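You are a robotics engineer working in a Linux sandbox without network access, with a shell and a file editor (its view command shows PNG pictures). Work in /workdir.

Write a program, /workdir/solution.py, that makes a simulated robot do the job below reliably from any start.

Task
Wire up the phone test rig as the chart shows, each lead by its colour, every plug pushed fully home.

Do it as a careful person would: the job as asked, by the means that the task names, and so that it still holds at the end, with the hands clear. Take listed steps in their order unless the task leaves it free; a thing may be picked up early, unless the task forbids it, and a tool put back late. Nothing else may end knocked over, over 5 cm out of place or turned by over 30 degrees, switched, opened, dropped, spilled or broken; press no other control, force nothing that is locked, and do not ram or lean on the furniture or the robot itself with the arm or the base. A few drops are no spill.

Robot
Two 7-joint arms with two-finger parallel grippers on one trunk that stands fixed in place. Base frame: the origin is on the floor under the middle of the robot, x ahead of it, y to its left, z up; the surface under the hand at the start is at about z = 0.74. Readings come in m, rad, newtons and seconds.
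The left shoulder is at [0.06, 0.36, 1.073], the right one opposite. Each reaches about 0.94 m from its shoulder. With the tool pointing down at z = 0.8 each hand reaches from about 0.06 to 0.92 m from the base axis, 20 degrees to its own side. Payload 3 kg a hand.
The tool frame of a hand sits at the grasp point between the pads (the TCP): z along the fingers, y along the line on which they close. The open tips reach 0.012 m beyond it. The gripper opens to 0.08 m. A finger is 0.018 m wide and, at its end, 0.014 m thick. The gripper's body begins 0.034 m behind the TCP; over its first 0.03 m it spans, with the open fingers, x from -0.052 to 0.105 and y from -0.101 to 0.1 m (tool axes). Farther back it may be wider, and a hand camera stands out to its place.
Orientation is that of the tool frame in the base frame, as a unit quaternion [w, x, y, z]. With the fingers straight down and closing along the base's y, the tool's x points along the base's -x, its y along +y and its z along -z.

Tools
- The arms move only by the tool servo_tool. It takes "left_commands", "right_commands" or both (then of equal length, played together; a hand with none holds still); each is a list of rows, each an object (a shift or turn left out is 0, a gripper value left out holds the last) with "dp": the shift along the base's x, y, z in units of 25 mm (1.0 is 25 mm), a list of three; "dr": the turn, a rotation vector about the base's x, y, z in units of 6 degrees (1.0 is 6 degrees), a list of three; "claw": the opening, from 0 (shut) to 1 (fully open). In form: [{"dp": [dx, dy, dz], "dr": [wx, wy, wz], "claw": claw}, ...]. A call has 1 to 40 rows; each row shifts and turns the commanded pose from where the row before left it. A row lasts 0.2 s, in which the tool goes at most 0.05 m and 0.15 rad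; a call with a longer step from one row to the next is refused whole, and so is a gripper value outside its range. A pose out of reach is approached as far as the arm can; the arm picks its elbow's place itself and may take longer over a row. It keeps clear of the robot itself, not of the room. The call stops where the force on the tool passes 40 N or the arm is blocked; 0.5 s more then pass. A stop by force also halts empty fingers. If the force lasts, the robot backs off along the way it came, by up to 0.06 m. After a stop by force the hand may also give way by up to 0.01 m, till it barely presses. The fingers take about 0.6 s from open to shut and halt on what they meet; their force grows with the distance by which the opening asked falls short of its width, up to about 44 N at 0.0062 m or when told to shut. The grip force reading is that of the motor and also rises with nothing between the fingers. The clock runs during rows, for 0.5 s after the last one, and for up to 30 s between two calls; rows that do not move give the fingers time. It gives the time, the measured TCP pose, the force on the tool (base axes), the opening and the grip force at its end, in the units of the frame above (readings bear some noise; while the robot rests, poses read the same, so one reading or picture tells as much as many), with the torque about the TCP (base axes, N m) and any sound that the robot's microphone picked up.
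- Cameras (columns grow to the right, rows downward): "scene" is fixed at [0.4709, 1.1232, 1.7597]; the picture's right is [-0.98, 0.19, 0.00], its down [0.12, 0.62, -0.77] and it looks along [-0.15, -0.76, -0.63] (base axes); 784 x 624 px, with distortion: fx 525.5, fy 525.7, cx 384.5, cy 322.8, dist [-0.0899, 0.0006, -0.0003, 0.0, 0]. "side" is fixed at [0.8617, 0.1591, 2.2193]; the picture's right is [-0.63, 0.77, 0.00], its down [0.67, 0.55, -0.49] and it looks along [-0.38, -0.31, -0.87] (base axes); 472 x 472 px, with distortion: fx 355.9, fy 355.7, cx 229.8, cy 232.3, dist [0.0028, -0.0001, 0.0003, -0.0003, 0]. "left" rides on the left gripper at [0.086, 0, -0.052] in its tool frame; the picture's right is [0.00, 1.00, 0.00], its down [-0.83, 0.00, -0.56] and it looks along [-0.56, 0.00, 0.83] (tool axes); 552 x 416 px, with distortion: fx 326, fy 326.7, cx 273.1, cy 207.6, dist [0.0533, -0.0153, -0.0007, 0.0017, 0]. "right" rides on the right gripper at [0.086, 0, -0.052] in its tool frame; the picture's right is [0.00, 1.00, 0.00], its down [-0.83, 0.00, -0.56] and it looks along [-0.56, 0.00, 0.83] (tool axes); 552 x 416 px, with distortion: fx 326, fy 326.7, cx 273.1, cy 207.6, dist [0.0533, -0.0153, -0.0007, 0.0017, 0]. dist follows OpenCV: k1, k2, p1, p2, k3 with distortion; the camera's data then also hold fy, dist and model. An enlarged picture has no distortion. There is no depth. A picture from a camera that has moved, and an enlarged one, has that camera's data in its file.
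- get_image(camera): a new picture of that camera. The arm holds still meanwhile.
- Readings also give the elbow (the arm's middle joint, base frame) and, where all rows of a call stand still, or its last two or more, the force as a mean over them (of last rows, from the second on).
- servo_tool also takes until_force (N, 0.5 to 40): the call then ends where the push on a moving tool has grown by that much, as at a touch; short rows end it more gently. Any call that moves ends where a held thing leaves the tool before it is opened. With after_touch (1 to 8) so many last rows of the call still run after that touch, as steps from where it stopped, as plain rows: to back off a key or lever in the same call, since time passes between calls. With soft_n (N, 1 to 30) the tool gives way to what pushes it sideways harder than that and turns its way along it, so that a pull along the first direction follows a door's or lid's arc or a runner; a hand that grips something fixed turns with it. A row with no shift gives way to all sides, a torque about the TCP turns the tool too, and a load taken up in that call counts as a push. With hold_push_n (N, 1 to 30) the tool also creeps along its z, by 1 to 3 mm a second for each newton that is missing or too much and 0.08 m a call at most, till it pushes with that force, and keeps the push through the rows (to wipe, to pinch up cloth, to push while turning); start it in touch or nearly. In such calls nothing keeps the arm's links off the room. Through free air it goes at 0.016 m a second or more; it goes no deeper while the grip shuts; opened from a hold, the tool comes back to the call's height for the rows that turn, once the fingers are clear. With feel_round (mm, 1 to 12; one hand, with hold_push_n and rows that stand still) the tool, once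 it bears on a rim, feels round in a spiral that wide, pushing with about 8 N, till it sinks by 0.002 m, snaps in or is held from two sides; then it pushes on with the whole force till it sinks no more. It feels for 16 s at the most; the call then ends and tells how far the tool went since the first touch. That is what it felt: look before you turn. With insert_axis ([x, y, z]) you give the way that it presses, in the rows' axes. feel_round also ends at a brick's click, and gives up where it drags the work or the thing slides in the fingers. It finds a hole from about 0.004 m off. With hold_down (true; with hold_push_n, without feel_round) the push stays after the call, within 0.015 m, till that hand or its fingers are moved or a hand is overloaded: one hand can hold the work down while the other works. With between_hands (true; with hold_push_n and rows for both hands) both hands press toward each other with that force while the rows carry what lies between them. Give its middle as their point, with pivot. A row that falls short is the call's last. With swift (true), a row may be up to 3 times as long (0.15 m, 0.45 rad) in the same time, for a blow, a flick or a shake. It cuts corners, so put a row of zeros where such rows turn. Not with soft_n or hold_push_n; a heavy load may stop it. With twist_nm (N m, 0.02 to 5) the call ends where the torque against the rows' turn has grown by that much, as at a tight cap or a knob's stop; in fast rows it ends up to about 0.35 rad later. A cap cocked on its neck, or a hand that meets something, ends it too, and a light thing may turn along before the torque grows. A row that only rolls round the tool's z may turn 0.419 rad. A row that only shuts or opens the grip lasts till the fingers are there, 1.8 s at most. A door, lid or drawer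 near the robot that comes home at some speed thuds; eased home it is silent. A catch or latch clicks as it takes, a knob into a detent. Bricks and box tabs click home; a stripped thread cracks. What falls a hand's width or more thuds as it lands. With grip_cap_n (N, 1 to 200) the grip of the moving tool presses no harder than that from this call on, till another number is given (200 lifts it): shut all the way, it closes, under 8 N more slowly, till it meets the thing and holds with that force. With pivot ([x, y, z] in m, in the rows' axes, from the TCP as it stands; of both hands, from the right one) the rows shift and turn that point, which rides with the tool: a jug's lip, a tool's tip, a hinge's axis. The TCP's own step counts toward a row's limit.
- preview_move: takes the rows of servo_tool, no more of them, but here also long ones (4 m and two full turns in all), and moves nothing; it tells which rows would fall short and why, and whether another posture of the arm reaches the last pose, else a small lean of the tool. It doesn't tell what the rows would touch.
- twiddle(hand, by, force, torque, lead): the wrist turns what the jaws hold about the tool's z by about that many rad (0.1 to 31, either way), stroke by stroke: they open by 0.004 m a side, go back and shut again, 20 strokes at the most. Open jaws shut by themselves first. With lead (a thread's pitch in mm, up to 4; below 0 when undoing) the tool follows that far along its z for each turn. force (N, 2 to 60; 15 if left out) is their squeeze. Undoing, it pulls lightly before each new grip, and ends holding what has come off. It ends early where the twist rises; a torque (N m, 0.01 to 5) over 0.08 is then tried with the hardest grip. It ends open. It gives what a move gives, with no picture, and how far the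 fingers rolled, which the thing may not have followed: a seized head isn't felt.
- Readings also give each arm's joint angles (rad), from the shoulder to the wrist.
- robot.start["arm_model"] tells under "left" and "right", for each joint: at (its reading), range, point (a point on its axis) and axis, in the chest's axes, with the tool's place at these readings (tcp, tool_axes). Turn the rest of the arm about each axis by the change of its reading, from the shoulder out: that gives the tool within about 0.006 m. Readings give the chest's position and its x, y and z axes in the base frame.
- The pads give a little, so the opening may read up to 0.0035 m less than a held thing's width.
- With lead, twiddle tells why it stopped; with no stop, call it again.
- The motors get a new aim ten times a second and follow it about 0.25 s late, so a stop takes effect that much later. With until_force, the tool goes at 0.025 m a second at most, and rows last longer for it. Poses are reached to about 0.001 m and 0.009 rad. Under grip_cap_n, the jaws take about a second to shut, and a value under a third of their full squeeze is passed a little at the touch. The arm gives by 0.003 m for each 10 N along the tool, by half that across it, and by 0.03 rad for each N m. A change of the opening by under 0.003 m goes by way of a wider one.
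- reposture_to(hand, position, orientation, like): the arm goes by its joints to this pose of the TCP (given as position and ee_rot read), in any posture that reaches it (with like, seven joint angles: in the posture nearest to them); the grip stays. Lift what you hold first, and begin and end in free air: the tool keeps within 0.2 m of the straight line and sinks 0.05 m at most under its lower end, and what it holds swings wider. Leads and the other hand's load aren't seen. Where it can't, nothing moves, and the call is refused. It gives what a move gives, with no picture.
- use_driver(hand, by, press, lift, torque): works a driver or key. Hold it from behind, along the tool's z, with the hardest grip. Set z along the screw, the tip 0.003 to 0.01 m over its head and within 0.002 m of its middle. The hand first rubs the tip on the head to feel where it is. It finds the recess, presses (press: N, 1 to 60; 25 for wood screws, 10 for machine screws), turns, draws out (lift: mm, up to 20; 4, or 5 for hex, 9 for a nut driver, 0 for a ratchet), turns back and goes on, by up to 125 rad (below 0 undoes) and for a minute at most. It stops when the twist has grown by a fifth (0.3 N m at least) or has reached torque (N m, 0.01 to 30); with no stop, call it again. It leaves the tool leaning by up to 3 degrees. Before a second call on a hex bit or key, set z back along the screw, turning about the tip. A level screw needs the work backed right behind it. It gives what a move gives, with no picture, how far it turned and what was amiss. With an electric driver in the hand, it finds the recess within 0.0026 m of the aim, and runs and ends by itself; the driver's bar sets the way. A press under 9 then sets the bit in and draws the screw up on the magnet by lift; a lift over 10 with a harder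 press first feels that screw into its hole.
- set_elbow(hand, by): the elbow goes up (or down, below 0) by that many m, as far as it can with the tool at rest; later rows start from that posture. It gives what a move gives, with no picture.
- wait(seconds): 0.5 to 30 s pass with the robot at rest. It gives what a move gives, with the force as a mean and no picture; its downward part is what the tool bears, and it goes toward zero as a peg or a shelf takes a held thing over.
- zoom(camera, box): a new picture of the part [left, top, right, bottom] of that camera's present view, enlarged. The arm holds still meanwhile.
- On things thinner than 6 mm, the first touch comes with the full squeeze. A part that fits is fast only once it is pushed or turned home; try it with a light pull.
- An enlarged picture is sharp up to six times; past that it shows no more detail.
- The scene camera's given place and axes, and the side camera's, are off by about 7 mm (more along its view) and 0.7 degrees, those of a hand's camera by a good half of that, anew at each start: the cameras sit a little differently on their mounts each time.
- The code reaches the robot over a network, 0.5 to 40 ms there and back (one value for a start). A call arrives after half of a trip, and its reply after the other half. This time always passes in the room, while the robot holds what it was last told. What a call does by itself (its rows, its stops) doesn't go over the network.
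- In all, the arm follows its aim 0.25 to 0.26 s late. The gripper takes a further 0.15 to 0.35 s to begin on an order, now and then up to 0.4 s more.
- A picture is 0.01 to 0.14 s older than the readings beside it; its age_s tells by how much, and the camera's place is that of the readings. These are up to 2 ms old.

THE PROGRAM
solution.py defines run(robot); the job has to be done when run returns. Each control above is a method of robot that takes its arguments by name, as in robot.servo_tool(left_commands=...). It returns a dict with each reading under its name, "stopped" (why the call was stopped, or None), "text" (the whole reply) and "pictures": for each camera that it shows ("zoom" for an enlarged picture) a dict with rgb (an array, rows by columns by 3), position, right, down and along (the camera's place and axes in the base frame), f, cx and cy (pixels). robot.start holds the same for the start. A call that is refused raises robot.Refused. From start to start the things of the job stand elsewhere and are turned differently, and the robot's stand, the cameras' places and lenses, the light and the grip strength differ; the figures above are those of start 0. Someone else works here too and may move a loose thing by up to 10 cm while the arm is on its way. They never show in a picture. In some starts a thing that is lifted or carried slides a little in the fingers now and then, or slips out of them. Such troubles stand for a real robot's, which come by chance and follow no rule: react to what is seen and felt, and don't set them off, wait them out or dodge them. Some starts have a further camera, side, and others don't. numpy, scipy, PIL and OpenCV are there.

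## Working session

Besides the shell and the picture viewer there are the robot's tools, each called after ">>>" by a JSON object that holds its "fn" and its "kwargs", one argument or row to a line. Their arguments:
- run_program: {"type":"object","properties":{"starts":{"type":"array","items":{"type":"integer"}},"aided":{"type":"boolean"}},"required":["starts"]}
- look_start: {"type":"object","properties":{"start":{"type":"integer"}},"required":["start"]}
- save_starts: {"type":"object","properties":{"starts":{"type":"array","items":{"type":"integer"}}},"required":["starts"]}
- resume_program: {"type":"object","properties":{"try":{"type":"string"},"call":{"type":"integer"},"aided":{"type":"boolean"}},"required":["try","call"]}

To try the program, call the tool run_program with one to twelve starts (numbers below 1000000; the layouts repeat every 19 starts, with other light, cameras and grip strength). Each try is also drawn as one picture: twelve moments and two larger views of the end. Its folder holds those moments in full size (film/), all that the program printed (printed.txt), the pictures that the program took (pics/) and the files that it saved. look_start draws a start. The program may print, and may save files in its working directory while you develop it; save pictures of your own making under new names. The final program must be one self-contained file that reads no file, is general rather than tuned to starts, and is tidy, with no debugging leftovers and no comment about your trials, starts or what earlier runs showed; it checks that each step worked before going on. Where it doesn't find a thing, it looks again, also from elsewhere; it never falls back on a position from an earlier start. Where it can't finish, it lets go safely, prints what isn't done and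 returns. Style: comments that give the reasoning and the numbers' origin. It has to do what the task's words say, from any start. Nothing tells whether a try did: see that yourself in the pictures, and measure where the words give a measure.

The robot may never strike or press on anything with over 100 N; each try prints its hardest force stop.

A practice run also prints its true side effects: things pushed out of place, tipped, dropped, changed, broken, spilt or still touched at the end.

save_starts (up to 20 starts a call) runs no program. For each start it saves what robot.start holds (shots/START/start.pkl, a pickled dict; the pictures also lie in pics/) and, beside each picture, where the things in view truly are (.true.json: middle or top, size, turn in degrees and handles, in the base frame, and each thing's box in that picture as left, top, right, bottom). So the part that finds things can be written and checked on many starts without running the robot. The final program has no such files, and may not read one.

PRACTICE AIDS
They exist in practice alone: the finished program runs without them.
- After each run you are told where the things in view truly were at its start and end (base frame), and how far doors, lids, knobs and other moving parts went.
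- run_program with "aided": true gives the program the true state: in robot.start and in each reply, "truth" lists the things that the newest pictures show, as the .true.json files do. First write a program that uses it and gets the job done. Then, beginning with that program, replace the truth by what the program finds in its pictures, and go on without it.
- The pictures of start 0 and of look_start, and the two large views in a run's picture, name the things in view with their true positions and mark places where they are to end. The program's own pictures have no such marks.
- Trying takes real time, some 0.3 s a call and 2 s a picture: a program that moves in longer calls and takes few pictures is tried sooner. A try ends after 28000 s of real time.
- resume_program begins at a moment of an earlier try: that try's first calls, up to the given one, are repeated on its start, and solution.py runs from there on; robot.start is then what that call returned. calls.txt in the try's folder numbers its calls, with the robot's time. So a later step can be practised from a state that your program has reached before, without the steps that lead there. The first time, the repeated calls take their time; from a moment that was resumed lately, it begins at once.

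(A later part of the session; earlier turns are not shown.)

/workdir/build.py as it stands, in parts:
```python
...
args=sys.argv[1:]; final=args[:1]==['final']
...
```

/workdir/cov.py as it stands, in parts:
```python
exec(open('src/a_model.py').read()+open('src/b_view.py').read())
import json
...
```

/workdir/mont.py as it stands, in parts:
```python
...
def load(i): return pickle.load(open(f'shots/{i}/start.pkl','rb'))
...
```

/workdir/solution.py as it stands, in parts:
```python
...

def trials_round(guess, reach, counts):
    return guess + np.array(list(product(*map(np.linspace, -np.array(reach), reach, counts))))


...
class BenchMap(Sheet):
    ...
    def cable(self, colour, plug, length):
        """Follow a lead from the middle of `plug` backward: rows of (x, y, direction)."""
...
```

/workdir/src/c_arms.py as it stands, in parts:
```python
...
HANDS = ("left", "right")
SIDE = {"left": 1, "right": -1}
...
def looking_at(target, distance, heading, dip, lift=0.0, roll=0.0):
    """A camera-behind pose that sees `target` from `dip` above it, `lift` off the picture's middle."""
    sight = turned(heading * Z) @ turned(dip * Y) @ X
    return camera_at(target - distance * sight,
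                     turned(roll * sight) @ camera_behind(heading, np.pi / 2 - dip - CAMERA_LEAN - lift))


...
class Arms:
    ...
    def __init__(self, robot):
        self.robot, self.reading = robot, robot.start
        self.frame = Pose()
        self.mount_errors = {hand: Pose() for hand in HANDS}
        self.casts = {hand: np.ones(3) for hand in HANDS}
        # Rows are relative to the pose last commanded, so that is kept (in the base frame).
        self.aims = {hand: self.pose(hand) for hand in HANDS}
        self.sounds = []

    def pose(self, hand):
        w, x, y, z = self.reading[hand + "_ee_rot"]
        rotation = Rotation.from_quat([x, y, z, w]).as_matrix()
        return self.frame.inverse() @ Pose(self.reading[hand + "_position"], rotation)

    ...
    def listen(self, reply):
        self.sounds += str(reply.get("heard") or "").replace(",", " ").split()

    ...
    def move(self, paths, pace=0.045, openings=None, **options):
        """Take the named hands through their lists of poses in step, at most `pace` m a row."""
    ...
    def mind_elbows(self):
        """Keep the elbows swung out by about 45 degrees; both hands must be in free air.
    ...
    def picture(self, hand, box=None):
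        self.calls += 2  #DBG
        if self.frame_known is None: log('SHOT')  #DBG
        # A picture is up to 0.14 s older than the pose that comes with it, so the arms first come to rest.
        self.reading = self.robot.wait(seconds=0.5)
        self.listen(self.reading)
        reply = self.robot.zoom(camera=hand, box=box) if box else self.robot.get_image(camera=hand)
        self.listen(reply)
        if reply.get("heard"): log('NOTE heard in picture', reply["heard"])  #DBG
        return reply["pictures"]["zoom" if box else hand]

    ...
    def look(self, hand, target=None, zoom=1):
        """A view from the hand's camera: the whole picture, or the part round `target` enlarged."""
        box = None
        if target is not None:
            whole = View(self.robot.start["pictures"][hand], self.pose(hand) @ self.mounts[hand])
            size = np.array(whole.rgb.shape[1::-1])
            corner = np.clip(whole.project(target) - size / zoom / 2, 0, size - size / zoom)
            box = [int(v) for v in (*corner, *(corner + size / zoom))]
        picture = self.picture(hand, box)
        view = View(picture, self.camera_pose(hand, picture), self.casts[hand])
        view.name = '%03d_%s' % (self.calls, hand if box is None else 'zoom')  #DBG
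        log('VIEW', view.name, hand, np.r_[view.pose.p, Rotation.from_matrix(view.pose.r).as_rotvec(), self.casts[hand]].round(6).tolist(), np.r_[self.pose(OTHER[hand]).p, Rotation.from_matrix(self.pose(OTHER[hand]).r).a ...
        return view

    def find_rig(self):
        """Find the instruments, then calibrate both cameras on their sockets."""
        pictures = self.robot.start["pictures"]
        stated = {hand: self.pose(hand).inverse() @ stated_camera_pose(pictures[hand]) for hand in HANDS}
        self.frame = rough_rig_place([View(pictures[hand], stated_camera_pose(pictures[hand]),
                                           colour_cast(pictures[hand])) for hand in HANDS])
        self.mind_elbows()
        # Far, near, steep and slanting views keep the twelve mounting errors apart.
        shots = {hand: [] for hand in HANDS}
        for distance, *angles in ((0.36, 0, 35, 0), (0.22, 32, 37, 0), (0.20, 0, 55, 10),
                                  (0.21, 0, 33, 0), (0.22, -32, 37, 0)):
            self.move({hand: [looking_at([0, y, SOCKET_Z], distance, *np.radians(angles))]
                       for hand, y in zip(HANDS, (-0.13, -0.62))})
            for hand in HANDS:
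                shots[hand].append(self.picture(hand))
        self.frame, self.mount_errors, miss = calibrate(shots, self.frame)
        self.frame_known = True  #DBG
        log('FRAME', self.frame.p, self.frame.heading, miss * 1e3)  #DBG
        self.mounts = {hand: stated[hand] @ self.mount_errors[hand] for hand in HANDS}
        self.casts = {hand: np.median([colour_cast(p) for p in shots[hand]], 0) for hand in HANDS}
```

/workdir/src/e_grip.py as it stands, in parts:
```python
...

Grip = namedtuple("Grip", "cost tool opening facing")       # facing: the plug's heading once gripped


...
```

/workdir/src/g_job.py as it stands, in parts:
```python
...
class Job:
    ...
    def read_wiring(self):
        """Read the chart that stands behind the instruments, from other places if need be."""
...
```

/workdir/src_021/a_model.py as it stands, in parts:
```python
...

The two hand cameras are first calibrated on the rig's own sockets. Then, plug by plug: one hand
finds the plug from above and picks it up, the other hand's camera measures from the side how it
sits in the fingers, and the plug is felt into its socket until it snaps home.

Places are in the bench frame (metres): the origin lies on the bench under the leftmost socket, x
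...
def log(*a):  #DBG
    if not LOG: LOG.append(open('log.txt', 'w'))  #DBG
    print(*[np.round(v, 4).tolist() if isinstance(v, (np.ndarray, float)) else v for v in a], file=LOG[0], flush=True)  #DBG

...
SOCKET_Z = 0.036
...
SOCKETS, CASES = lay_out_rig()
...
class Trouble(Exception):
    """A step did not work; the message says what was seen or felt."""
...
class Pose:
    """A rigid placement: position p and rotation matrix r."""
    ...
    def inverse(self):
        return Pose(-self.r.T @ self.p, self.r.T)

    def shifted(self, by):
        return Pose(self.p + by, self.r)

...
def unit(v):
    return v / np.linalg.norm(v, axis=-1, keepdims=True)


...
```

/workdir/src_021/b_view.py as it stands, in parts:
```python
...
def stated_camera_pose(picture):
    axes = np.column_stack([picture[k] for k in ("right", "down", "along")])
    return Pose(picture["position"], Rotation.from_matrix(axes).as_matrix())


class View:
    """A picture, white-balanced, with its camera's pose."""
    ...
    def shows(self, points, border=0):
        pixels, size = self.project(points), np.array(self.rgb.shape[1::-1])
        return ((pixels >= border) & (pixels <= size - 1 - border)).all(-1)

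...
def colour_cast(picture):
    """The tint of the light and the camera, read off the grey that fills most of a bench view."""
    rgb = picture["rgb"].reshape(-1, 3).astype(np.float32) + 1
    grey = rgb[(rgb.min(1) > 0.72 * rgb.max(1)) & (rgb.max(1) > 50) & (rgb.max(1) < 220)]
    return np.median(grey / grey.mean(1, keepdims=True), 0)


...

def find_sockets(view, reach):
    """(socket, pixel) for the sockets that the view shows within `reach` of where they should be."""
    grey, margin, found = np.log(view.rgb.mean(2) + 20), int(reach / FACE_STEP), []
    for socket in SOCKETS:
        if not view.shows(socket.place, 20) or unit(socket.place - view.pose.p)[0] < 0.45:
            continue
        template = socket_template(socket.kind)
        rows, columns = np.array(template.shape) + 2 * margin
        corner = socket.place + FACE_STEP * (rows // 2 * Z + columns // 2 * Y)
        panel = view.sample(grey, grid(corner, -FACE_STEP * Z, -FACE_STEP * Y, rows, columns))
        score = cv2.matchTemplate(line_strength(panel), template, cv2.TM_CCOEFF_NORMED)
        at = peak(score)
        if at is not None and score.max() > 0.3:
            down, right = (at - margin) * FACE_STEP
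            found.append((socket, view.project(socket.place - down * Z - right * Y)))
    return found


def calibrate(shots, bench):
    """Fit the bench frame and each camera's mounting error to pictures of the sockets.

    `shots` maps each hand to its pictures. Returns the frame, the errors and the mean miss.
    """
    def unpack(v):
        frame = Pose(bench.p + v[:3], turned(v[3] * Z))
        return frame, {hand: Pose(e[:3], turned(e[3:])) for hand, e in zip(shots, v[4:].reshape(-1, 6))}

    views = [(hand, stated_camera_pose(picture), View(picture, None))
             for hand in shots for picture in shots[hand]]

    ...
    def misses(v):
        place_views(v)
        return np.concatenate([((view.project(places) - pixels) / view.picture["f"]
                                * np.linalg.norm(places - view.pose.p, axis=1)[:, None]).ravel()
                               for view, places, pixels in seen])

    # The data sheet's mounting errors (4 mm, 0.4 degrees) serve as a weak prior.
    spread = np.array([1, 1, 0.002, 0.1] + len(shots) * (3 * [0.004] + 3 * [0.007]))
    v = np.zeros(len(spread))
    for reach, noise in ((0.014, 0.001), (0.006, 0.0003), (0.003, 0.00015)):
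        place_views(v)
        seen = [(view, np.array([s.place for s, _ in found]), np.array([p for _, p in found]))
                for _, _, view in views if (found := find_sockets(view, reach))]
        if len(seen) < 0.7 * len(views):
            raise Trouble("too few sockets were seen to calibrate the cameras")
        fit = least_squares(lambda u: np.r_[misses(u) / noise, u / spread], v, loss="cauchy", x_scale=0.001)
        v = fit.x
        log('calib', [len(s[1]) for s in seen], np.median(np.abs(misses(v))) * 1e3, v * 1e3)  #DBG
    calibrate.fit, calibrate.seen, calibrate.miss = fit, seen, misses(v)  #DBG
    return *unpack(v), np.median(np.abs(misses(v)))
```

```bash
cd /workdir && python3 - <<'E'
def sub(f,a,b,n=1):
    t=open(f).read(); assert t.count(a)>=1,(f,a); assert n==0 or t.count(a)==n,(f,a,t.count(a)); open(f,'w').write(t.replace(a,b))
t=open('src/c_arms.py').read()
i=t.index('    def find_rig(self):')
t=t[:i]+'''    def calibrate_cameras(self):
        """Fit the bench frame, roughly known, and both cameras' mounts to pictures of the sockets."""
        shots = {hand: [] for hand in HANDS}
        # Far, near, steep and slanting views keep the twelve mounting errors apart.
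        for distance, *angles in ((0.36, 0, 35, 0), (0.22, 32, 37, 0), (0.20, 0, 55, 10),
                                  (0.21, 0, 33, 0), (0.22, -32, 37, 0)):
            self.move({hand: [looking_at([0, y, SOCKET_Z], distance, *np.radians(angles))]
                       for hand, y in zip(HANDS, (-0.13, -0.62))})
            # Enlarged twice, half a picture at a time, the outlines are sharp even in a soft camera.
            for hand, left in product(HANDS, (10, 266)):
                shots[hand].append(self.picture(hand, [left, 90, left + 276, 298]))
        self.frame, self.mount_errors = calibrate(shots, self.frame)
        self.casts = {hand: np.median([colour_cast(picture) for picture in shots[hand]], 0) for hand in HANDS}

    def find_rig(self):
        """Find the instruments from where the hands stand, else from farther off, and calibrate on them."""
        stands = dict(self.aims)
        self.mind_elbows()
        for back, outward in ((0, 0), (0.08, 0), (0.08, 0.15)):
            self.frame = Pose()
            self.move({hand: [stands[hand].shifted((-back, SIDE[hand] * outward, back))] for hand in HANDS})
            pictures = [self.picture(hand) for hand in HANDS]
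            with suppress(Trouble):
                self.frame = rough_rig_place([View(p, stated_camera_pose(p), colour_cast(p)) for p in pictures])
                self.calibrate_cameras()
                self.frame_known = True  #DBG
                log('FRAME', self.frame.p, self.frame.heading, np.median(np.abs(calibrate.miss)) * 1e3)  #DBG
                return
        raise Trouble("the instruments and their sockets were not found")
'''
open('src/c_arms.py','w').write(t)
sub('src/c_arms.py','''        self.calls += 2  #DBG
        if self.frame_known is None: log('SHOT')  #DBG
        # A picture is up to 0.14 s older than the pose that comes with it, so the arms first come to rest.
        self.reading = self.robot.wait(seconds=0.5)
        self.listen(self.reading)
''','''        self.calls += 1 + (self.reading is not self.at_rest)  #DBG
        if self.frame_known is None: log('SHOT')  #DBG
        # A picture is up to 0.14 s older than the pose that comes with it, so the arms first come to rest.
        if self.reading is not self.at_rest:
            self.reading = self.at_rest = self.robot.wait(seconds=0.5)
            self.listen(self.reading)
''')
sub('src/c_arms.py','''        self.robot, self.reading = robot, robot.start
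        self.frame = Pose()
        self.mount_errors''','''        self.robot, self.reading = robot, robot.start
        self.at_rest = robot.start      # the last reading for which the arms had stopped creeping
        self.frame = Pose()
        self.mounts = {hand: self.pose(hand).inverse() @ stated_camera_pose(robot.start["pictures"][hand])
                       for hand in HANDS}
        self.mount_errors''')
sub('src/c_arms.py','''            whole = View(self.robot.start["pictures"][hand], self.pose(hand) @ self.mounts[hand])''',
'''            whole = View(self.robot.start["pictures"][hand], self.pose(hand) @ self.mounts[hand] @ self.mount_errors[hand])''')
sub('src/b_view.py','''    `shots` maps each hand to its pictures. Returns the frame, the errors and the mean miss.''','''    `shots` maps each hand to its pictures, and `bench` is the frame as roughly known.''')
sub('src/b_view.py','''        fit = least_squares(lambda u: np.r_[misses(u) / noise, u / spread], v, loss="cauchy", x_scale=0.001)
        v = fit.x
''','''        v = least_squares(lambda u: np.r_[misses(u) / noise, u / spread], v, loss="cauchy", x_scale=0.001).x
''')
sub('src/b_view.py','''    calibrate.fit, calibrate.seen, calibrate.miss = fit, seen, misses(v)  #DBG
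    return *unpack(v), np.median(np.abs(misses(v)))''','''    calibrate.seen, calibrate.miss = seen, misses(v)  #DBG
    # A right fit leaves about 0.1 mm; one that took lettering for sockets leaves far more.
    if np.median(np.abs(misses(v))) > 0.0004:
        raise Trouble("the sockets do not fit the pictures")
    return unpack(v)''')
E
cat > x_cal.py <<'E'
def run(robot):
    global rough_rig_place
    job = Job(robot)
    real, count = rough_rig_place, [0]
    def flaky(views):
        count[0] += 1
        place = real(views)
        print('rough', place.p)
        if count[0] == 1: return place.shifted((0, 0.025, 0))
        if count[0] == 2: raise Trouble('x')
        return place
    rough_rig_place = flaky
    job.arms.find_rig()
    print(*[l for l in open('log.txt') if l.startswith(('calib', 'FRAME', 'NOTE'))])
    print(bool(job.read_wiring()), open('log.txt').read().count('unread'))
E
python3 build.py x_cal.py
```

```text
1725 lines
```

>>> {"fn": "run_program", "kwargs": {
  "starts": [53,42]
}}

```text
start 53: the program ran to its end; ended at 36 s after 39 calls; force stops 0; side effects: none; picture: runs/024_start53/film.png
truly, at the start (base frame, m): black test lead middle [0.562, 0.366, 0.742]; black plug middle [0.678, 0.411, 0.745], turned -79.0 degrees; black plug middle [0.686, 0.369, 0.745], turned -79.0 degrees; red test lead middle [0.483, 0.213, 0.743]; red plug middle [0.605, 0.241, 0.746], turned -87.0 degrees; red plug middle [0.607, 0.198, 0.745], turned -87.0 degrees; yellow test lead middle [0.599, 0.25, 0.742]; yellow plug middle [0.713, 0.201, 0.745], turned -123.0 degrees; yellow plug middle [0.691, 0.165, 0.745], turned -123.0 degrees; green test lead middle [0.556, 0.058, 0.742]; green plug middle [0.679, 0.074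, 0.745], turned -92.0 degrees; green plug middle [0.678, 0.032, 0.745], turned -92.0 degrees; blue test lead middle [0.554, -0.106, 0.744]; blue plug middle [0.641, -0.021, 0.746], turned -57.0 degrees; blue plug middle [0.668, -0.056, 0.746], turned -59.0 degrees; pink test lead middle [0.559, -0.159, 0.742]
truly, at the end (base frame, m): black test lead middle [0.562, 0.366, 0.742]; black plug middle [0.678, 0.411, 0.745], turned -79.0 degrees; black plug middle [0.686, 0.369, 0.745], turned -79.0 degrees; red test lead middle [0.483, 0.213, 0.743]; red plug middle [0.605, 0.241, 0.746], turned -87.0 degrees; red plug middle [0.607, 0.198, 0.745], turned -87.0 degrees; yellow test lead middle [0.599, 0.25, 0.742]; yellow plug middle [0.713, 0.201, 0.745], turned -123.0 degrees; yellow plug middle [0.691, 0.165, 0.745], turned -123.0 degrees; green test lead middle [0.556, 0.058, 0.742]; green plug middle [0.679, 0.074, 0.745], turned -92.0 degrees; green plug middle [0.678, 0.032, 0.745], turned -92.0 degrees; blue test lead middle [0.554, -0.106, 0.744]; blue plug middle [0.641, -0.021, 0.746], turned -57.0 degrees; blue plug middle [0.668, -0.056, 0.746], turned -59.0 degrees; pink test lead middle [0.559, -0.159, 0.742]
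rough [0.764 0.35  0.74 ]
calib [4, 1, 3, 3, 1, 3, 4, 2, 2, 1, 2, 2, 1, 3, 2, 3, 1] 0.1725 [-0.8827, 6.457, 0.1507, -1.0419, -3.9525, 1.2395, 5.8854, 2.612, -2.6086, -3.464, -3.5894, -1.6072, 4.858, -4.3074, -3.4233, -0.2396]
 calib [5, 2, 2, 2, 2, 1, 2, 2, 3, 1, 3, 3, 2, 2, 3, 2, 3, 1, 3, 2] 0.1644 [-1.0515, 6.8, 0.671, -0.9992, -3.7067, 1.4749, 5.6554, 2.5937, -2.7831, -3.8271, -4.4578, -1.7695, 4.7973, -5.5828, -0.6025, -1.4031]
 calib [5, 1, 2, 1, 2, 1, 2, 1, 3, 1, 3, 2, 2, 2, 1, 2, 2, 1, 2, 2] 0.0805 [-1.0444, 6.901, 0.6851, -1.252, -3.6748, 1.4693, 5.5384, 2.6056, -2.4982, -3.6169, -4.4421, -1.9382, 4.7277, -5.7376, -0.5225, -2.1596]
 FRAME [0.763, 0.3819, 0.7407] -0.0013 0.0805

True 0

start 42: the program ran to its end; ended at 38 s after 39 calls; force stops 0; side effects: none; picture: runs/024_start42/film.png
truly, at the start (base frame, m): black test lead middle [0.334, 0.281, 0.742]; black plug middle [0.455, 0.251, 0.745], turned -114.0 degrees; black plug middle [0.438, 0.213, 0.745], turned -114.0 degrees; red test lead middle [0.435, 0.181, 0.742]; red plug middle [0.561, 0.175, 0.745], turned -108.0 degrees; red plug middle [0.548, 0.135, 0.745], turned -108.0 degrees; yellow test lead middle [0.292, -0.074, 0.741]; yellow plug middle [0.414, -0.045, 0.745], turned -87.0 degrees; yellow plug middle [0.416, -0.087, 0.745], turned -87.0 degrees; green test lead middle [0.449, 0.059, 0.742]; green plug middle [0.571, 0.085, 0.745], turned -88.0 degrees; green plug middle [0.573, 0.043, 0.745], turned -88.0 degrees; blue test lead middle [0.402, -0.157, 0.742]; blue plug middle [0.52, -0.129, 0.746], turned -83.0 degrees; blue plug middle [0.525, -0.17, 0.746], turned -84.0 degrees; pink test lead middle [0.41, -0.224, 0.742]
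truly, at the end (base frame, m): black test lead middle [0.334, 0.281, 0.742]; black plug middle [0.455, 0.251, 0.745], turned -114.0 degrees; black plug middle [0.438, 0.213, 0.745], turned -114.0 degrees; red test lead middle [0.435, 0.181, 0.742]; red plug middle [0.561, 0.175, 0.745], turned -108.0 degrees; red plug middle [0.548, 0.135, 0.745], turned -108.0 degrees; yellow test lead middle [0.292, -0.074, 0.741]; yellow plug middle [0.414, -0.045, 0.745], turned -87.0 degrees; yellow plug middle [0.416, -0.087, 0.745], turned -87.0 degrees; green test lead middle [0.449, 0.059, 0.742]; green plug middle [0.571, 0.085, 0.745], turned -88.0 degrees; green plug middle [0.573, 0.043, 0.745], turned -88.0 degrees; blue test lead middle [0.402, -0.157, 0.742]; blue plug middle [0.52, -0.129, 0.746], turned -83.0 degrees; blue plug middle [0.525, -0.17, 0.746], turned -84.0 degrees; pink test lead middle [0.41, -0.224, 0.742]
rough [0.62  0.248 0.74 ]
calib [4, 2, 3, 1, 3, 2, 3, 2, 4, 2, 3, 1, 1, 1, 2, 1, 3, 2, 3, 2] 0.2282 [-6.2681, 8.4237, -0.1699, -1.8657, 0.5818, -0.7015, -9.2691, -1.873, -2.2038, -4.4459, -0.5282, -2.1444, 2.4453, 1.1277, -4.0508, 4.0134]
 calib [5, 1, 2, 2, 2, 1, 3, 2, 3, 1, 3, 2, 2, 2, 2, 1, 3, 1, 3, 1] 0.1153 [-6.4404, 8.8931, -0.1311, -1.3676, 1.0946, -0.6934, -9.671, -1.7746, -2.4289, -5.9353, -0.6694, -2.1846, 2.9533, 0.974, -2.7514, 3.7134]
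 calib [5, 1, 2, 1, 2, 1, 3, 1, 3, 1, 2, 2, 1, 2, 1, 1, 1, 1, 2, 1] 0.0668 [-6.5863, 8.883, -0.0344, -0.1778, 0.9686, -0.6435, -9.673, -1.8684, -1.8828, -6.582, -0.7806, -1.2784, 3.2419, 3.6341, -2.3675, 0.7052]
 FRAME [0.6134, 0.2819, 0.74] -0.0002 0.0668

True 0
```

```bash
cd /workdir && python3 - <<'E'
def sub(f,a,b,n=1):
    t=open(f).read(); assert t.count(a)>=1,(f,a); assert n==0 or t.count(a)==n,(f,a,t.count(a)); open(f,'w').write(t.replace(a,b))
sub('src/b_view.py','''def find_sockets(view, reach):
''','''def sockets_in(view):
    """The sockets that a view should show, leaving out those seen at over 63 degrees of slant."""
    return [socket for socket in SOCKETS
            if view.shows(socket.place, 40) and unit(socket.place - view.pose.p)[0] > 0.45]


def find_sockets(view, reach):
''')
sub('src/b_view.py','''    for socket in SOCKETS:
        if not view.shows(socket.place, 20) or unit(socket.place - view.pose.p)[0] < 0.45:
            continue
        template''','''    for socket in sockets_in(view):
        template''')
sub('src/b_view.py','''        if len(seen) < 0.7 * len(views):
            raise Trouble("too few sockets were seen to calibrate the cameras")
''','''        if len(seen) < len(views) / 2:
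            raise Trouble("too few sockets were seen to calibrate the cameras")
''')
sub('src/b_view.py','''    # A right fit leaves about 0.1 mm; one that took lettering for sockets leaves far more.
    if np.median(np.abs(misses(v))) > 0.0004:
        raise Trouble("the sockets do not fit the pictures")
''','''    log('SHARE', sum(len(places) for _, places, _ in seen), sum(len(sockets_in(view)) for _, _, view in views))  #DBG
    # A right fit finds nearly every socket. One that is off by a whole pitch finds little over half.
    if sum(len(places) for _, places, _ in seen) < 0.75 * sum(len(sockets_in(view)) for _, _, view in views):
        raise Trouble("the sockets do not fit the pictures")
''')
E
cat > t37.py <<'E'
from off import *
def log(*a):
    if a[0]=='SHARE': print(*a,end=' ')
for d in sorted(glob.glob('runs/023_*')):
    shots,zooms,p=pickle.load(open(d+'/cal.pkl','rb'))
    for off in ((0,0,0),(0.01,0.006,0),(-0.01,-0.006,0),(0,0.028,0),(0,-0.034,0)):
        try: f,e=calibrate(zooms,Pose(p+off)); print(d[-2:],off,f.p.round(4),round(f.heading*1e3,1))
        except Trouble as t: print(d[-2:],off,t)
E
python3 t37.py
```

```text
calib [6, 3, 3, 3, 3, 3, 3, 3, 4, 3, 4, 6, 3, 4, 3, 3, 4, 3, 4, 3] 0.0843 [-2.6323, 3.4809, -0.0088, 0.2314, -0.0054, 2.5717, 2.296, -7.5785, -0.176, 2.3222, 4.6125, -0.7266, 2.9464, 0.3477, -7.858, -9.5578]
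calib [6, 3, 3, 3, 3, 3, 3, 3, 3, 2, 4, 6, 3, 4, 3, 3, 4, 3, 4, 3] 0.0727 [-2.7402, 3.507, -0.0528, 0.3628, 0.0315, 2.5093, 2.3041, -7.524, -0.1067, 2.4675, 4.7272, -0.7633, 2.9641, 0.4249, -8.0935, -9.678]
calib [6, 3, 3, 3, 3, 3, 3, 3, 3, 2, 4, 6, 3, 4, 3, 3, 4, 3, 4, 3] 0.0606 [-2.8156, 3.5305, -0.0542, 0.6096, 0.0878, 2.498, 2.2956, -7.4702, -0.1498, 2.2932, 4.7871, -0.7032, 2.9995, 0.53, -8.1003, -9.789]
SHARE 69 69
40 (0, 0, 0) [0.7132 0.2935 0.7399] 0.6
calib [2, 2, 2, 2, 2, 2, 3, 3, 6, 3, 3, 1, 3, 3, 1, 3] 0.2206 [-9.9631, -2.5075, 4.9821, -4.658, 0.129, -3.1287, 3.9794, 2.2749, 1.9565, 2.3001, 4.8859, 2.9974, 0.123, 0.0067, -8.9037, -6.4493]
calib [3, 3, 2, 1, 2, 1, 2, 2, 3, 2, 4, 6, 3, 4, 3, 3, 3, 3, 4, 3] 0.0995 [-12.9922, -2.7116, -0.3461, 0.6497, 3.3729, -13.284, 3.5358, -6.3083, -7.0148, -18.473, 4.4935, -0.9681, 3.1025, 0.676, -7.999, -9.8561]
calib [2, 1, 2, 1, 1, 1, 1, 1, 1, 4, 6, 3, 4, 3, 3, 4, 3, 4, 3] 0.0653 [-13.543, -2.6922, -0.5705, 1.4369, 3.1735, -13.187, 3.0524, -3.6003, -6.2761, -25.3189, 4.4472, -1.163, 3.2073, 0.795, -7.6844, -10.2717]
SHARE 48 68
40 (0.01, 0.006, 0) the sockets do not fit the pictures
calib [6, 3, 2, 3, 2, 3, 3, 3, 2, 4, 6, 3, 3, 3, 1, 3, 3, 2, 3] 0.0643 [7.2609, 9.4633, 0.1801, 0.0975, 0.0381, 2.6874, 2.2323, -7.3939, -0.2733, 2.3428, 4.5531, -0.5885, 2.8894, 0.7381, -7.6065, -9.2583]
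calib [6, 3, 3, 3, 3, 3, 3, 3, 3, 2, 4, 6, 3, 4, 3, 3, 3, 3, 4, 3] 0.0705 [7.2529, 9.5129, -0.0424, 0.3923, 0.0373, 2.5052, 2.2911, -7.5612, -0.1082, 2.4384, 4.7371, -0.7414, 2.9491, 0.447, -8.1162, -9.7035]
calib [6, 3, 3, 3, 3, 3, 3, 3, 3, 2, 4, 6, 3, 4, 3, 3, 4, 3, 4, 3] 0.061 [7.186, 9.5297, -0.051, 0.6142, 0.0841, 2.5012, 2.2956, -7.4722, -0.1403, 2.2905, 4.7883, -0.6979, 2.9984, 0.5326, -8.1066, -9.7857]
SHARE 69 69
40 (-0.01, -0.006, 0) [0.7132 0.2935 0.7399] 0.6
calib [4, 1, 2, 3, 3, 3, 1, 2, 2, 2, 2, 2, 2, 2, 1, 2, 3] 0.2609 [-2.0981, 13.1841, 0.1555, -0.0167, 0.0545, 2.9949, 1.7861, -6.9575, -0.3491, 0.2351, 3.0145, -0.4716, 3.8853, -0.0017, -3.4344, -10.6444]
calib [4, 2, 2, 2, 2, 2, 2, 2, 2, 1, 2, 3, 2, 2, 2, 2, 2, 2, 2, 2] 0.1018 [-2.6331, 13.6664, 0.339, 0.1081, 0.3266, 2.7918, 2.0543, -7.8012, -0.7207, 2.6432, 3.6547, -0.7712, 3.9888, -0.5447, -4.7346, -10.0516]
calib [4, 2, 2, 2, 2, 2, 2, 2, 2, 1, 2, 2, 2, 2, 2, 2, 2, 2, 2, 2] 0.0955 [-2.6415, 13.7173, 0.3685, 0.1908, 0.2804, 2.8306, 2.0843, -7.7543, -0.3539, 2.6115, 3.5953, -0.6032, 4.0929, 0.122, -4.3201, -10.6716]
SHARE 41 68
40 (0, 0.028, 0) the sockets do not fit the pictures
calib [5, 2, 3, 1, 2, 1, 2, 1, 3, 1, 2, 3, 1, 1, 1, 1, 2, 1, 2, 1] 0.1985 [-2.4691, 0.15, 0.5536, -0.2717, 0.6904, 2.9116, 1.8396, -8.1766, -0.4047, 2.0499, 0.6944, -0.332, 5.3974, 0.1969, 3.1077, -9.0893]
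calib [5, 1, 2, 1, 2, 1, 2, 1, 2, 1, 2, 3, 1, 1, 1, 1, 1, 1, 2, 1] 0.0845 [-2.5052, -0.2958, 0.5651, -0.2463, 0.2871, 2.9749, 2.0401, -7.8803, -0.3312, 2.6074, -0.1074, -0.1771, 5.5478, 0.7824, 4.506, -9.1874]
calib [5, 1, 2, 1, 2, 1, 2, 1, 2, 1, 2, 3, 1, 1, 1, 1, 1, 1, 2, 1] 0.0599 [-2.5301, -0.3921, 0.5176, -0.1683, 0.1754, 2.9446, 2.0956, -7.8227, -0.2382, 2.751, -0.2052, -0.2866, 5.5612, 0.5922, 4.5426, -9.2381]
SHARE 32 64
40 (0, -0.034, 0) the sockets do not fit the pictures
calib [6, 3, 3, 3, 3, 3, 3, 3, 4, 3, 4, 6, 3, 4, 3, 3, 4, 3, 4, 3] 0.0795 [-2.5889, -3.0292, 0.043, -0.7135, -2.6045, 1.027, -4.2753, 3.7498, -2.9472, 0.7335, -0.4778, -5.6747, -3.4617, -5.5143, -0.3384, -0.5336]
calib [6, 3, 3, 3, 3, 3, 3, 3, 4, 3, 4, 6, 3, 4, 3, 3, 4, 3, 4, 3] 0.0722 [-2.5536, -3.0785, 0.0527, -0.8177, -2.6415, 1.1495, -4.3279, 4.1359, -2.9493, 0.6278, -0.5637, -5.8132, -3.4887, -6.0113, -0.1481, -0.5499]
calib [6, 3, 3, 3, 3, 3, 3, 3, 4, 3, 4, 6, 3, 4, 3, 3, 4, 3, 4, 3] 0.065 [-2.5564, -3.0621, 0.0225, -0.7376, -2.6057, 1.1514, -4.3286, 4.2009, -2.9589, 0.5135, -0.5819, -5.7489, -3.3791, -5.8461, 0.0075, -0.4787]
SHARE 71 71
49 (0, 0, 0) [0.7134 0.2929 0.74  ] -0.7
calib [6, 3, 3, 3, 3, 3, 3, 3, 2, 3, 3, 6, 3, 4, 3, 3, 3, 2] 0.0881 [-12.4171, -9.0722, -0.3883, -0.8497, -2.6366, 0.6064, -3.9024, 3.4517, -2.9147, 1.125, -0.5045, -5.9102, -3.0454, -5.3072, -0.3371, -0.4585]
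calib [6, 3, 3, 3, 3, 3, 3, 3, 4, 3, 4, 6, 3, 4, 3, 3, 4, 3, 4, 3] 0.0767 [-12.5533, -9.0816, 0.063, -0.8179, -2.6378, 1.1643, -4.3224, 4.1392, -2.973, 0.6643, -0.5681, -5.8191, -3.4978, -6.0638, -0.1471, -0.5667]
calib [6, 3, 3, 3, 3, 3, 3, 3, 4, 3, 4, 6, 3, 4, 3, 3, 4, 3, 4, 3] 0.0644 [-12.5582, -9.0632, 0.0235, -0.734, -2.6064, 1.1553, -4.3284, 4.2161, -2.962, 0.508, -0.5826, -5.7477, -3.3795, -5.8448, 0.0073, -0.4782]
SHARE 71 71
49 (0.01, 0.006, 0) [0.7134 0.2929 0.74  ] -0.7
calib [4, 3, 2, 3, 2, 3, 2, 3, 2, 2, 4, 6, 3, 3, 3, 3, 2, 3] 0.0912 [7.4475, 2.8888, 0.2527, -1.4076, -2.6356, 1.2175, -4.2164, 3.8591, -3.0017, 1.055, -0.4176, -5.6643, -3.2117, -5.4057, -0.3412, -0.3399]
calib [6, 3, 3, 3, 3, 3, 3, 3, 4, 3, 4, 6, 3, 4, 3, 3, 4, 3, 4, 3] 0.0772 [7.4415, 2.9257, 0.0412, -0.82, -2.6396, 1.1485, -4.3165, 4.1806, -2.9467, 0.6081, -0.5574, -5.8249, -3.4868, -6.0069, -0.1633, -0.5389]
calib [6, 3, 3, 3, 3, 3, 3, 3, 4, 3, 4, 6, 3, 4, 3, 3, 4, 3, 4, 3] 0.0648 [7.445, 2.9383, 0.0228, -0.7388, -2.6053, 1.1542, -4.3281, 4.2076, -2.958, 0.5085, -0.5817, -5.7486, -3.3791, -5.8486, 0.0082, -0.4786]
SHARE 71 71
49 (-0.01, -0.006, 0) [0.7134 0.2929 0.74  ] -0.7
calib [4, 1, 2, 1, 2, 2, 3, 2, 3, 3, 2, 3, 2, 2, 2, 2, 2, 2, 2, 2] 0.1744 [-2.5609, 7.4168, 0.2895, -0.7042, -1.9446, 1.2118, -4.3726, 3.8029, -3.7952, 1.061, -1.0452, -5.4064, -2.4783, -4.4692, 1.2613, -3.1375]
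calib [4, 3, 2, 3, 2, 2, 2, 2, 3, 2, 2, 3, 2, 2, 2, 2, 2, 2, 2, 2] 0.1087 [-2.5167, 7.2294, 0.3079, -0.8178, -2.2447, 1.2909, -4.5077, 3.9356, -3.4408, 0.6155, -0.7023, -5.5378, -2.4042, -4.9264, -0.0373, -3.7076]
calib [4, 2, 2, 2, 2, 2, 2, 2, 3, 2, 2, 3, 1, 2, 2, 2, 1, 2, 2, 2] 0.103 [-2.4897, 7.185, 0.2706, -0.8206, -2.2707, 1.2933, -4.5277, 3.955, -3.4572, 0.5813, -0.741, -5.5749, -2.2177, -5.0532, -0.0249, -3.6655]
SHARE 42 72
49 (0, 0.028, 0) the sockets do not fit the pictures
calib [5, 2, 3, 2, 2, 2, 2, 1, 4, 2, 2, 3, 2, 1, 1, 1, 2, 1, 1, 1] 0.2239 [-2.6223, -6.6554, 0.4198, -0.2343, -1.9981, 1.1655, -4.3839, 2.7624, -3.7637, 1.9425, -4.1027, -4.2017, -0.4691, -2.4592, 8.2365, -1.3886]
calib [5, 1, 2, 1, 2, 1, 2, 1, 3, 1, 2, 3, 1, 1, 1, 1, 1, 1, 1, 1] 0.097 [-2.4355, -6.8158, 0.1982, -1.8002, -2.2346, 1.2479, -4.4135, 3.9177, -3.5166, 1.3475, -5.1262, -4.9787, -0.7047, -3.0456, 10.1891, -2.4131]
calib [5, 1, 2, 1, 2, 1, 2, 1, 3, 1, 2, 3, 1, 1, 1, 1, 1, 1, 1, 1] 0.0686 [-2.4187, -6.8197, 0.1662, -2.0584, -2.2431, 1.2528, -4.4183, 4.0764, -3.4476, 1.2944, -5.2114, -5.2888, -0.8271, -3.6514, 10.2889, -3.0722]
SHARE 32 66
49 (0, -0.034, 0) the sockets do not fit the pictures
calib [6, 3, 3, 3, 3, 3, 3, 3, 4, 3, 4, 6, 3, 4, 3, 3, 4, 3, 4, 3] 0.0798 [-1.0642, -6.6684, -0.122, -0.6242, -3.9236, 0.9388, 6.1963, 2.4111, -3.3577, -3.6382, -3.7292, -1.3007, 4.632, -3.0382, -3.3137, 0.2743]
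calib [6, 3, 3, 3, 3, 3, 3, 3, 3, 3, 4, 6, 3, 3, 3, 3, 3, 3, 4, 3] 0.0629 [-1.0672, -6.6513, -0.2271, -0.6896, -3.8815, 1.002, 6.2884, 3.03, -3.4598, -3.8241, -3.7291, -1.4951, 4.7317, -3.3605, -3.2422, 0.0568]
calib [6, 3, 3, 3, 3, 3, 3, 3, 3, 3, 4, 6, 3, 3, 3, 3, 3, 3, 4, 3] 0.0487 [-1.0451, -6.553, -0.2212, -0.7198, -3.7612, 1.0573, 6.3064, 3.1581, -3.5609, -3.8223, -3.6578, -1.6013, 4.7139, -3.7004, -3.1659, 0.1392]
SHARE 68 68
53 (0, 0, 0) [0.763  0.3434 0.7398] -0.7
calib [2, 3, 3, 2, 1, 1, 3, 3, 3, 3, 2, 6, 3, 3, 1, 3, 1, 3] 0.0943 [-10.8973, -12.7196, 0.2797, -1.0083, -4.0605, 1.1039, 6.3617, 1.8572, -2.5949, -2.7898, -3.686, -0.8082, 4.3824, -2.5148, -3.5757, -0.0886]
calib [6, 3, 3, 3, 3, 3, 3, 3, 3, 3, 4, 6, 3, 3, 3, 3, 3, 3, 4, 3] 0.0558 [-11.064, -12.6509, -0.2184, -0.6966, -3.8718, 1.0188, 6.2829, 3.0642, -3.481, -3.8138, -3.7339, -1.4919, 4.7256, -3.3861, -3.2178, 0.0531]
calib [6, 3, 3, 3, 3, 3, 3, 3, 3, 3, 4, 6, 3, 3, 3, 3, 3, 3, 4, 3] 0.049 [-11.0472, -12.5549, -0.2215, -0.7178, -3.7616, 1.0556, 6.3031, 3.1594, -3.5641, -3.8256, -3.6597, -1.6029, 4.7148, -3.7057, -3.164, 0.1336]
SHARE 68 68
53 (0.01, 0.006, 0) [0.763  0.3434 0.7398] -0.7
calib [6, 3, 2, 3, 2, 1, 3, 3, 2, 2, 4, 6, 3, 3, 3, 3, 2, 3] 0.0844 [8.904, -0.6331, 0.3984, -0.9259, -3.9041, 1.2592, 5.8015, 2.2334, -3.2612, -3.3657, -3.629, -0.8276, 4.2718, -2.5565, -3.4204, 0.2207]
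calib [6, 3, 3, 3, 3, 3, 3, 3, 3, 3, 4, 6, 3, 3, 3, 3, 3, 3, 4, 3] 0.063 [8.9411, -0.6614, -0.209, -0.6969, -3.893, 1.0272, 6.2756, 3.041, -3.4448, -3.7975, -3.7376, -1.4795, 4.7261, -3.3731, -3.2439, 0.0401]
calib [6, 3, 3, 3, 3, 3, 3, 3, 3, 3, 4, 6, 3, 3, 3, 3, 3, 3, 4, 3] 0.05 [8.9522, -0.5554, -0.2187, -0.7142, -3.7643, 1.057, 6.3021, 3.1561, -3.5557, -3.8264, -3.6605, -1.5993, 4.715, -3.7038, -3.1624, 0.1307]
SHARE 68 68
53 (-0.01, -0.006, 0) [0.763  0.3434 0.7398] -0.7
calib [4, 1, 3, 1, 3, 2, 3, 3, 3, 3, 2, 3, 2, 2, 2, 2, 3, 2, 2] 0.1643 [-0.8845, 3.4917, 0.1277, -0.8487, -3.8646, 1.0246, 6.1456, 1.8545, -2.8893, -3.2552, -4.3193, -1.0991, 5.892, -2.5717, -1.4987, -1.7895]
calib [4, 3, 2, 3, 2, 2, 2, 3, 2, 2, 2, 3, 2, 2, 2, 2, 2, 2, 2, 2] 0.1308 [-0.8817, 3.5117, 0.138, -1.2058, -3.8519, 1.2897, 6.125, 2.9168, -3.0134, -3.5076, -4.2879, -1.8096, 5.6893, -4.3043, -2.019, -2.2809]
calib [4, 2, 2, 2, 2, 2, 2, 2, 2, 2, 2, 3, 1, 2, 2, 2, 2, 2, 2, 2] 0.0982 [-0.925, 3.3283, 0.199, -1.0747, -4.0153, 1.223, 6.0881, 2.6132, -3.0016, -3.6399, -4.3463, -1.753, 5.7064, -4.3113, -2.378, -2.3831]
SHARE 42 70
53 (0, 0.028, 0) the sockets do not fit the pictures
calib [5, 2, 3, 2, 2, 2, 2, 2, 3, 2, 2, 3, 1, 1, 1, 1, 2, 1, 1, 1] 0.1929 [-0.9179, -9.7412, 0.5514, -1.4892, -3.2069, 1.2631, 5.7495, 1.4003, -2.741, -2.5754, -6.3942, -1.003, 7.5369, -3.1608, 2.3039, -0.4747]
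calib [5, 1, 2, 1, 2, 1, 2, 1, 2, 1, 2, 3, 1, 1, 1, 1, 1, 1, 1, 1] 0.1145 [-0.7787, -9.8195, 0.4863, -2.1454, -3.2015, 1.4225, 5.872, 2.2559, -2.8987, -3.0421, -6.5529, -1.3479, 7.5767, -3.923, 2.2297, -0.2352]
calib [5, 1, 2, 1, 2, 1, 2, 1, 2, 1, 2, 3, 1, 1, 1, 1, 1, 1, 1, 1] 0.0761 [-0.7092, -9.9547, 0.4281, -2.6937, -3.3676, 1.4183, 5.8998, 2.4035, -2.7467, -2.788, -6.7761, -1.5435, 7.473, -3.951, 2.2611, 0.2545]
SHARE 31 64
53 (0, -0.034, 0) the sockets do not fit the pictures
calib [6, 3, 3, 3, 3, 3, 3, 3, 4, 3, 4, 6, 3, 3, 3, 3, 4, 3, 4, 3] 0.051 [-0.5887, 1.7935, 0.292, 0.1675, -3.3735, 1.8474, -4.6608, -3.043, 1.7818, 4.0438, 1.8819, 3.2709, 0.2028, 5.8882, 7.3503, -4.9315]
calib [6, 3, 3, 3, 3, 3, 3, 3, 4, 3, 4, 6, 3, 3, 3, 3, 3, 3, 4, 3] 0.0424 [-0.6097, 1.8121, 0.5167, 0.3051, -3.4409, 1.932, -4.8275, -3.3682, 2.0869, 4.1135, 1.8728, 3.584, 0.0916, 6.2636, 7.4618, -5.1192]
calib [6, 3, 3, 3, 3, 3, 3, 3, 4, 3, 4, 6, 3, 3, 3, 3, 3, 3, 4, 3] 0.0402 [-0.6176, 1.8131, 0.551, 0.3385, -3.4438, 1.9585, -4.8546, -3.3586, 2.1124, 4.07, 1.8563, 3.6211, 0.0867, 6.2851, 7.5346, -5.1543]
SHARE 69 69
54 (0, 0, 0) [0.6134 0.3938 0.7406] 0.3
calib [6, 3, 3, 3, 3, 3, 3, 3, 2, 6, 3, 4, 1, 2, 3, 3] 0.0634 [-10.5016, -4.1833, -0.9231, 0.3936, -3.2907, 0.8583, -3.7988, -3.0655, 1.6476, 3.72, 1.9348, 2.2732, 0.9794, 5.4696, 7.2156, -5.0791]
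calib [6, 3, 3, 3, 3, 3, 3, 3, 4, 3, 4, 6, 3, 3, 3, 3, 3, 3, 4, 3] 0.0428 [-10.6093, -4.1889, 0.5117, 0.3121, -3.4425, 1.927, -4.8248, -3.3804, 2.087, 4.1041, 1.8735, 3.5758, 0.0892, 6.237, 7.4417, -5.1474]
calib [6, 3, 3, 3, 3, 3, 3, 3, 4, 3, 4, 6, 3, 3, 3, 3, 3, 3, 4, 3] 0.0408 [-10.6182, -4.1828, 0.5514, 0.3454, -3.4406, 1.9581, -4.8548, -3.3631, 2.1145, 4.063, 1.8611, 3.6215, 0.0853, 6.2698, 7.53, -5.1831]
SHARE 69 69
54 (0.01, 0.006, 0) [0.6134 0.3938 0.7406] 0.3
calib [2, 3, 2, 3, 1, 3, 1, 3, 1, 2, 4, 6, 3, 3, 3, 3, 3, 3, 3, 3] 0.0586 [9.3776, 7.7159, 0.4736, -0.0951, -3.3734, 2.0387, -4.6357, -2.8849, 1.6595, 3.9635, 1.7096, 3.3351, 0.0839, 5.9333, 7.5574, -4.8198]
calib [6, 3, 3, 3, 3, 3, 3, 3, 4, 3, 4, 6, 3, 3, 3, 3, 3, 3, 4, 3] 0.0427 [9.3913, 7.8088, 0.5186, 0.2901, -3.4417, 1.9379, -4.8302, -3.3544, 2.0804, 4.1403, 1.8652, 3.5738, 0.095, 6.239, 7.4694, -5.1198]
calib [6, 3, 3, 3, 3, 3, 3, 3, 4, 3, 4, 6, 3, 3, 3, 3, 3, 3, 4, 3] 0.0399 [9.3826, 7.8135, 0.5511, 0.3386, -3.4431, 1.9587, -4.8543, -3.3589, 2.111, 4.0714, 1.8573, 3.6212, 0.0866, 6.2825, 7.5326, -5.155]
SHARE 69 69
54 (-0.01, -0.006, 0) [0.6134 0.3938 0.7406] 0.3
calib [1, 1, 2, 2, 3, 2, 2, 2, 2, 2, 2, 2, 2] 0.278 [-1.1933, 11.3852, 0.3404, 0.6414, 1.8481, 0.0777, 3.5432, -0.0306, 1.0917, 2.3782, 0.9889, 2.9269, 0.853, 5.8444, 7.6096, -7.4046]
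calib [1, 2, 2, 1, 2, 3, 2, 3, 2, 2, 2, 2, 2, 2, 2, 2] 0.142 [-0.4976, 11.6404, 0.5308, -0.1984, -3.5508, 2.0327, -4.5669, -3.2324, 2.0169, 4.2259, 1.6193, 3.151, 0.6686, 5.7282, 6.6143, -6.8147]
calib [4, 2, 2, 2, 2, 2, 2, 2, 3, 2, 2, 3, 1, 2, 1, 2, 1, 2, 2, 2] 0.0506 [-0.5739, 11.9131, 0.5178, -0.2063, -3.3069, 1.9003, -4.8671, -3.3971, 1.8828, 4.486, 1.8492, 3.2787, 0.4058, 6.1352, 6.5178, -6.3807]
SHARE 41 71
54 (0, 0.028, 0) the sockets do not fit the pictures
calib [5, 2, 3, 2, 2, 2, 2, 2, 4, 2, 2, 3, 1, 1, 2, 1, 1, 1, 1, 1] 0.1429 [-0.6435, -2.0008, 0.4055, -0.042, -3.1553, 1.7606, -4.6232, -3.2614, 1.7474, 4.3934, 0.5122, 3.572, 1.571, 6.808, 9.8959, -4.8139]
calib [5, 1, 2, 1, 2, 1, 2, 1, 3, 2, 2, 3, 1, 1, 2, 1, 1, 1, 1, 1] 0.0647 [-0.513, -2.0251, 0.547, -0.2257, -3.2808, 2.0206, -4.7969, -3.1842, 2.1168, 4.6453, 1.2206, 3.4827, 0.9152, 6.2738, 8.5361, -5.0089]
calib [5, 1, 2, 1, 2, 1, 2, 1, 3, 1, 2, 3, 1, 1, 2, 1, 1, 1, 1, 1] 0.0424 [-0.4591, -2.0824, 0.6988, -0.6757, -3.2838, 2.0791, -4.9109, -3.4152, 1.8948, 4.7459, -0.0135, 3.2701, 1.2608, 5.5089, 11.2377, -4.8119]
SHARE 33 65
54 (0, -0.034, 0) the sockets do not fit the pictures
```

```bash
cd /workdir && python3 - <<'E'
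def sub(f,a,b,n=1):
    t=open(f).read(); assert t.count(a)>=1,(f,a); assert n==0 or t.count(a)==n,(f,a,t.count(a)); open(f,'w').write(t.replace(a,b))
sub('src/b_view.py','((0.014, 0.001), (0.006, 0.0003), (0.003, 0.00015))','((0.018, 0.002), (0.014, 0.001), (0.006, 0.0003), (0.003, 0.00015))')
sub('src/b_view.py','< 0.75 * sum(len(sockets_in','< 0.85 * sum(len(sockets_in')
E
cat > t37.py <<'E'
from off import *
import off
def log(*a):
    if a[0]=='SHARE': print('%d/%d'%a[1:],end=' ')
off.log=log
for d in sorted(glob.glob('runs/023_*')):
    shots,zooms,p=pickle.load(open(d+'/cal.pkl','rb'))
    f0,_=calibrate(zooms,Pose(p))
    for o in ((0.014,0.008,0),(0.014,-0.008,0),(-0.014,0.008,0),(-0.014,-0.008,0),(0.02,0,0),(-0.02,0,0),(0,0.014,0),(0,-0.014,0)):
        try: f,e=calibrate(zooms,Pose(np.r_[f0.p[:2],0.74]+o)); print('%.2f'%(np.abs(f.p-f0.p).max()*1e3),end=' | ')
        except Trouble as t: print('FAIL',end=' | ')
    print()
E
python3 t37.py
```

```text
69/69 69/69 0.00 | 69/69 0.00 | 69/69 0.00 | 69/69 0.00 | 51/66 FAIL | 69/69 0.00 | 69/69 0.00 | 69/69 0.00 | 
71/71 71/71 0.00 | 71/71 0.00 | 71/71 0.01 | 71/71 0.00 | 71/71 0.00 | 71/71 0.01 | 71/71 0.00 | 71/71 0.00 | 
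68/68 68/68 0.00 | 68/68 0.00 | 68/68 0.00 | 68/68 0.00 | 68/68 0.00 | 68/68 0.00 | 68/68 0.00 | 41/66 FAIL | 
69/69 69/69 0.00 | 69/69 0.00 | 69/69 0.00 | 69/69 0.00 | 69/69 0.00 | 69/69 0.00 | 69/69 0.00 | 69/69 0.00 | 
```

```bash
cd /workdir && python3 - <<'E'
import re,glob
def sub(f,a,b,n=1):
    t=open(f).read(); assert t.count(a)>=1,(f,a); assert n==0 or t.count(a)==n,(f,a,t.count(a)); open(f,'w').write(t.replace(a,b))
sub('src/b_view.py','< 0.85 * sum(len(sockets_in','< 0.8 * sum(len(sockets_in')
sub('src/a_model.py','''The two hand cameras are first calibrated on the rig's own sockets. Then, plug by plug: one hand
finds the plug from above and picks it up, the other hand's camera measures from the side how it
sits in the fingers, and the plug is felt into its socket until it snaps home.
''','''1. The two hand cameras are calibrated on the rig's own sockets, and the chart is read.
2. Plug by plug: one hand finds the plug from above and picks it up, the other hand's camera
   measures from the side how it sits in the fingers, and it is felt into its socket until it
   snaps home. A plug that lies under other leads is first drawn clear by its cable. After each
   release the hand looks at its own fingers, so that it carries no cable away.
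3. All plugs are inspected and pushed home once more, and both hands are raised clear.
''')
for f in glob.glob('src/*.py'):
    t=open(f).read()
    t=t.replace('trials_round','guesses_round'); t=re.sub(r'\btrials\b','guesses',t); t=re.sub(r'\btrial\b','guess',t)
    open(f,'w').write(t)
sub('src/e_grip.py','''Grip = namedtuple("Grip", "cost tool opening facing")       # facing: the plug's heading once gripped
''','''# Grips and pulls are ranked by a cost on the scale of `crowding`: 1 is a blemish, 10 a likely failure.
Grip = namedtuple("Grip", "cost tool opening facing")       # facing: the plug's heading once gripped
''')
E
sed -i 's/trials_round/guesses_round/g' t*.py off.py sh.py; python3 build.py final; awk 'length>120{print FILENAME": "FNR": "length}' solution.py; grep -n "^ *[^#]*\b\(log\|pickle\|tag\|calls\|frame_known\)\b" solution.py | head; python3 - <<'E'
import ast,re
src=open('/workdir/solution.py').read(); tree=ast.parse(src)
names=set()
for n in ast.walk(tree):
    if isinstance(n,(ast.FunctionDef,ast.ClassDef)): names.add(n.name); 
    if isinstance(n,ast.Name) and isinstance(n.ctx,ast.Store): names.add(n.id)
    if isinstance(n,ast.Attribute) and isinstance(n.ctx,ast.Store): names.add(n.attr)
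    if isinstance(n,ast.alias): names.add(n.asname or n.name)
    if isinstance(n,ast.arg): names.add(n.arg)
print([n for n in names if len(re.findall(r'\b%s\b'%re.escape(n),src))<2])
for f in ast.walk(tree):
    if isinstance(f,ast.FunctionDef):
        st={n.id for n in ast.walk(f) if isinstance(n,ast.Name) and isinstance(n.ctx,ast.Store)}|{a.arg for a in f.args.args}
        ld={n.id for n in ast.walk(f) if isinstance(n,ast.Name) and isinstance(n.ctx,ast.Load)}
        if st-ld-{'_','self'}: print(f.name,st-ld-{'_','self'})
E
```

```text
1664 lines
solution.py: 476: 121
solution.py: 502: 123
solution.py: 744: 124
solution.py: 785: 122
solution.py: 834: 126
solution.py: 859: 129
solution.py: 863: 127
solution.py: 1019: 131
solution.py: 1037: 124
solution.py: 1099: 125
solution.py: 1198: 122
solution.py: 1427: 128
solution.py: 1472: 124
solution.py: 1528: 128
solution.py: 1614: 126
solution.py: 1654: 124
279:    grey, margin, found = np.log(view.rgb.mean(2) + 20), int(reach / FACE_STEP), []
626:        layers = np.dstack([blurred(np.log(self.rgb + 25), 0.0003 / self.step), self.cover[colour]])
694:    shades, flaws = np.log(blurred(cv2.medianBlur(view.rgb, 5), 1.5) + 10), []
['__matmul__']
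```

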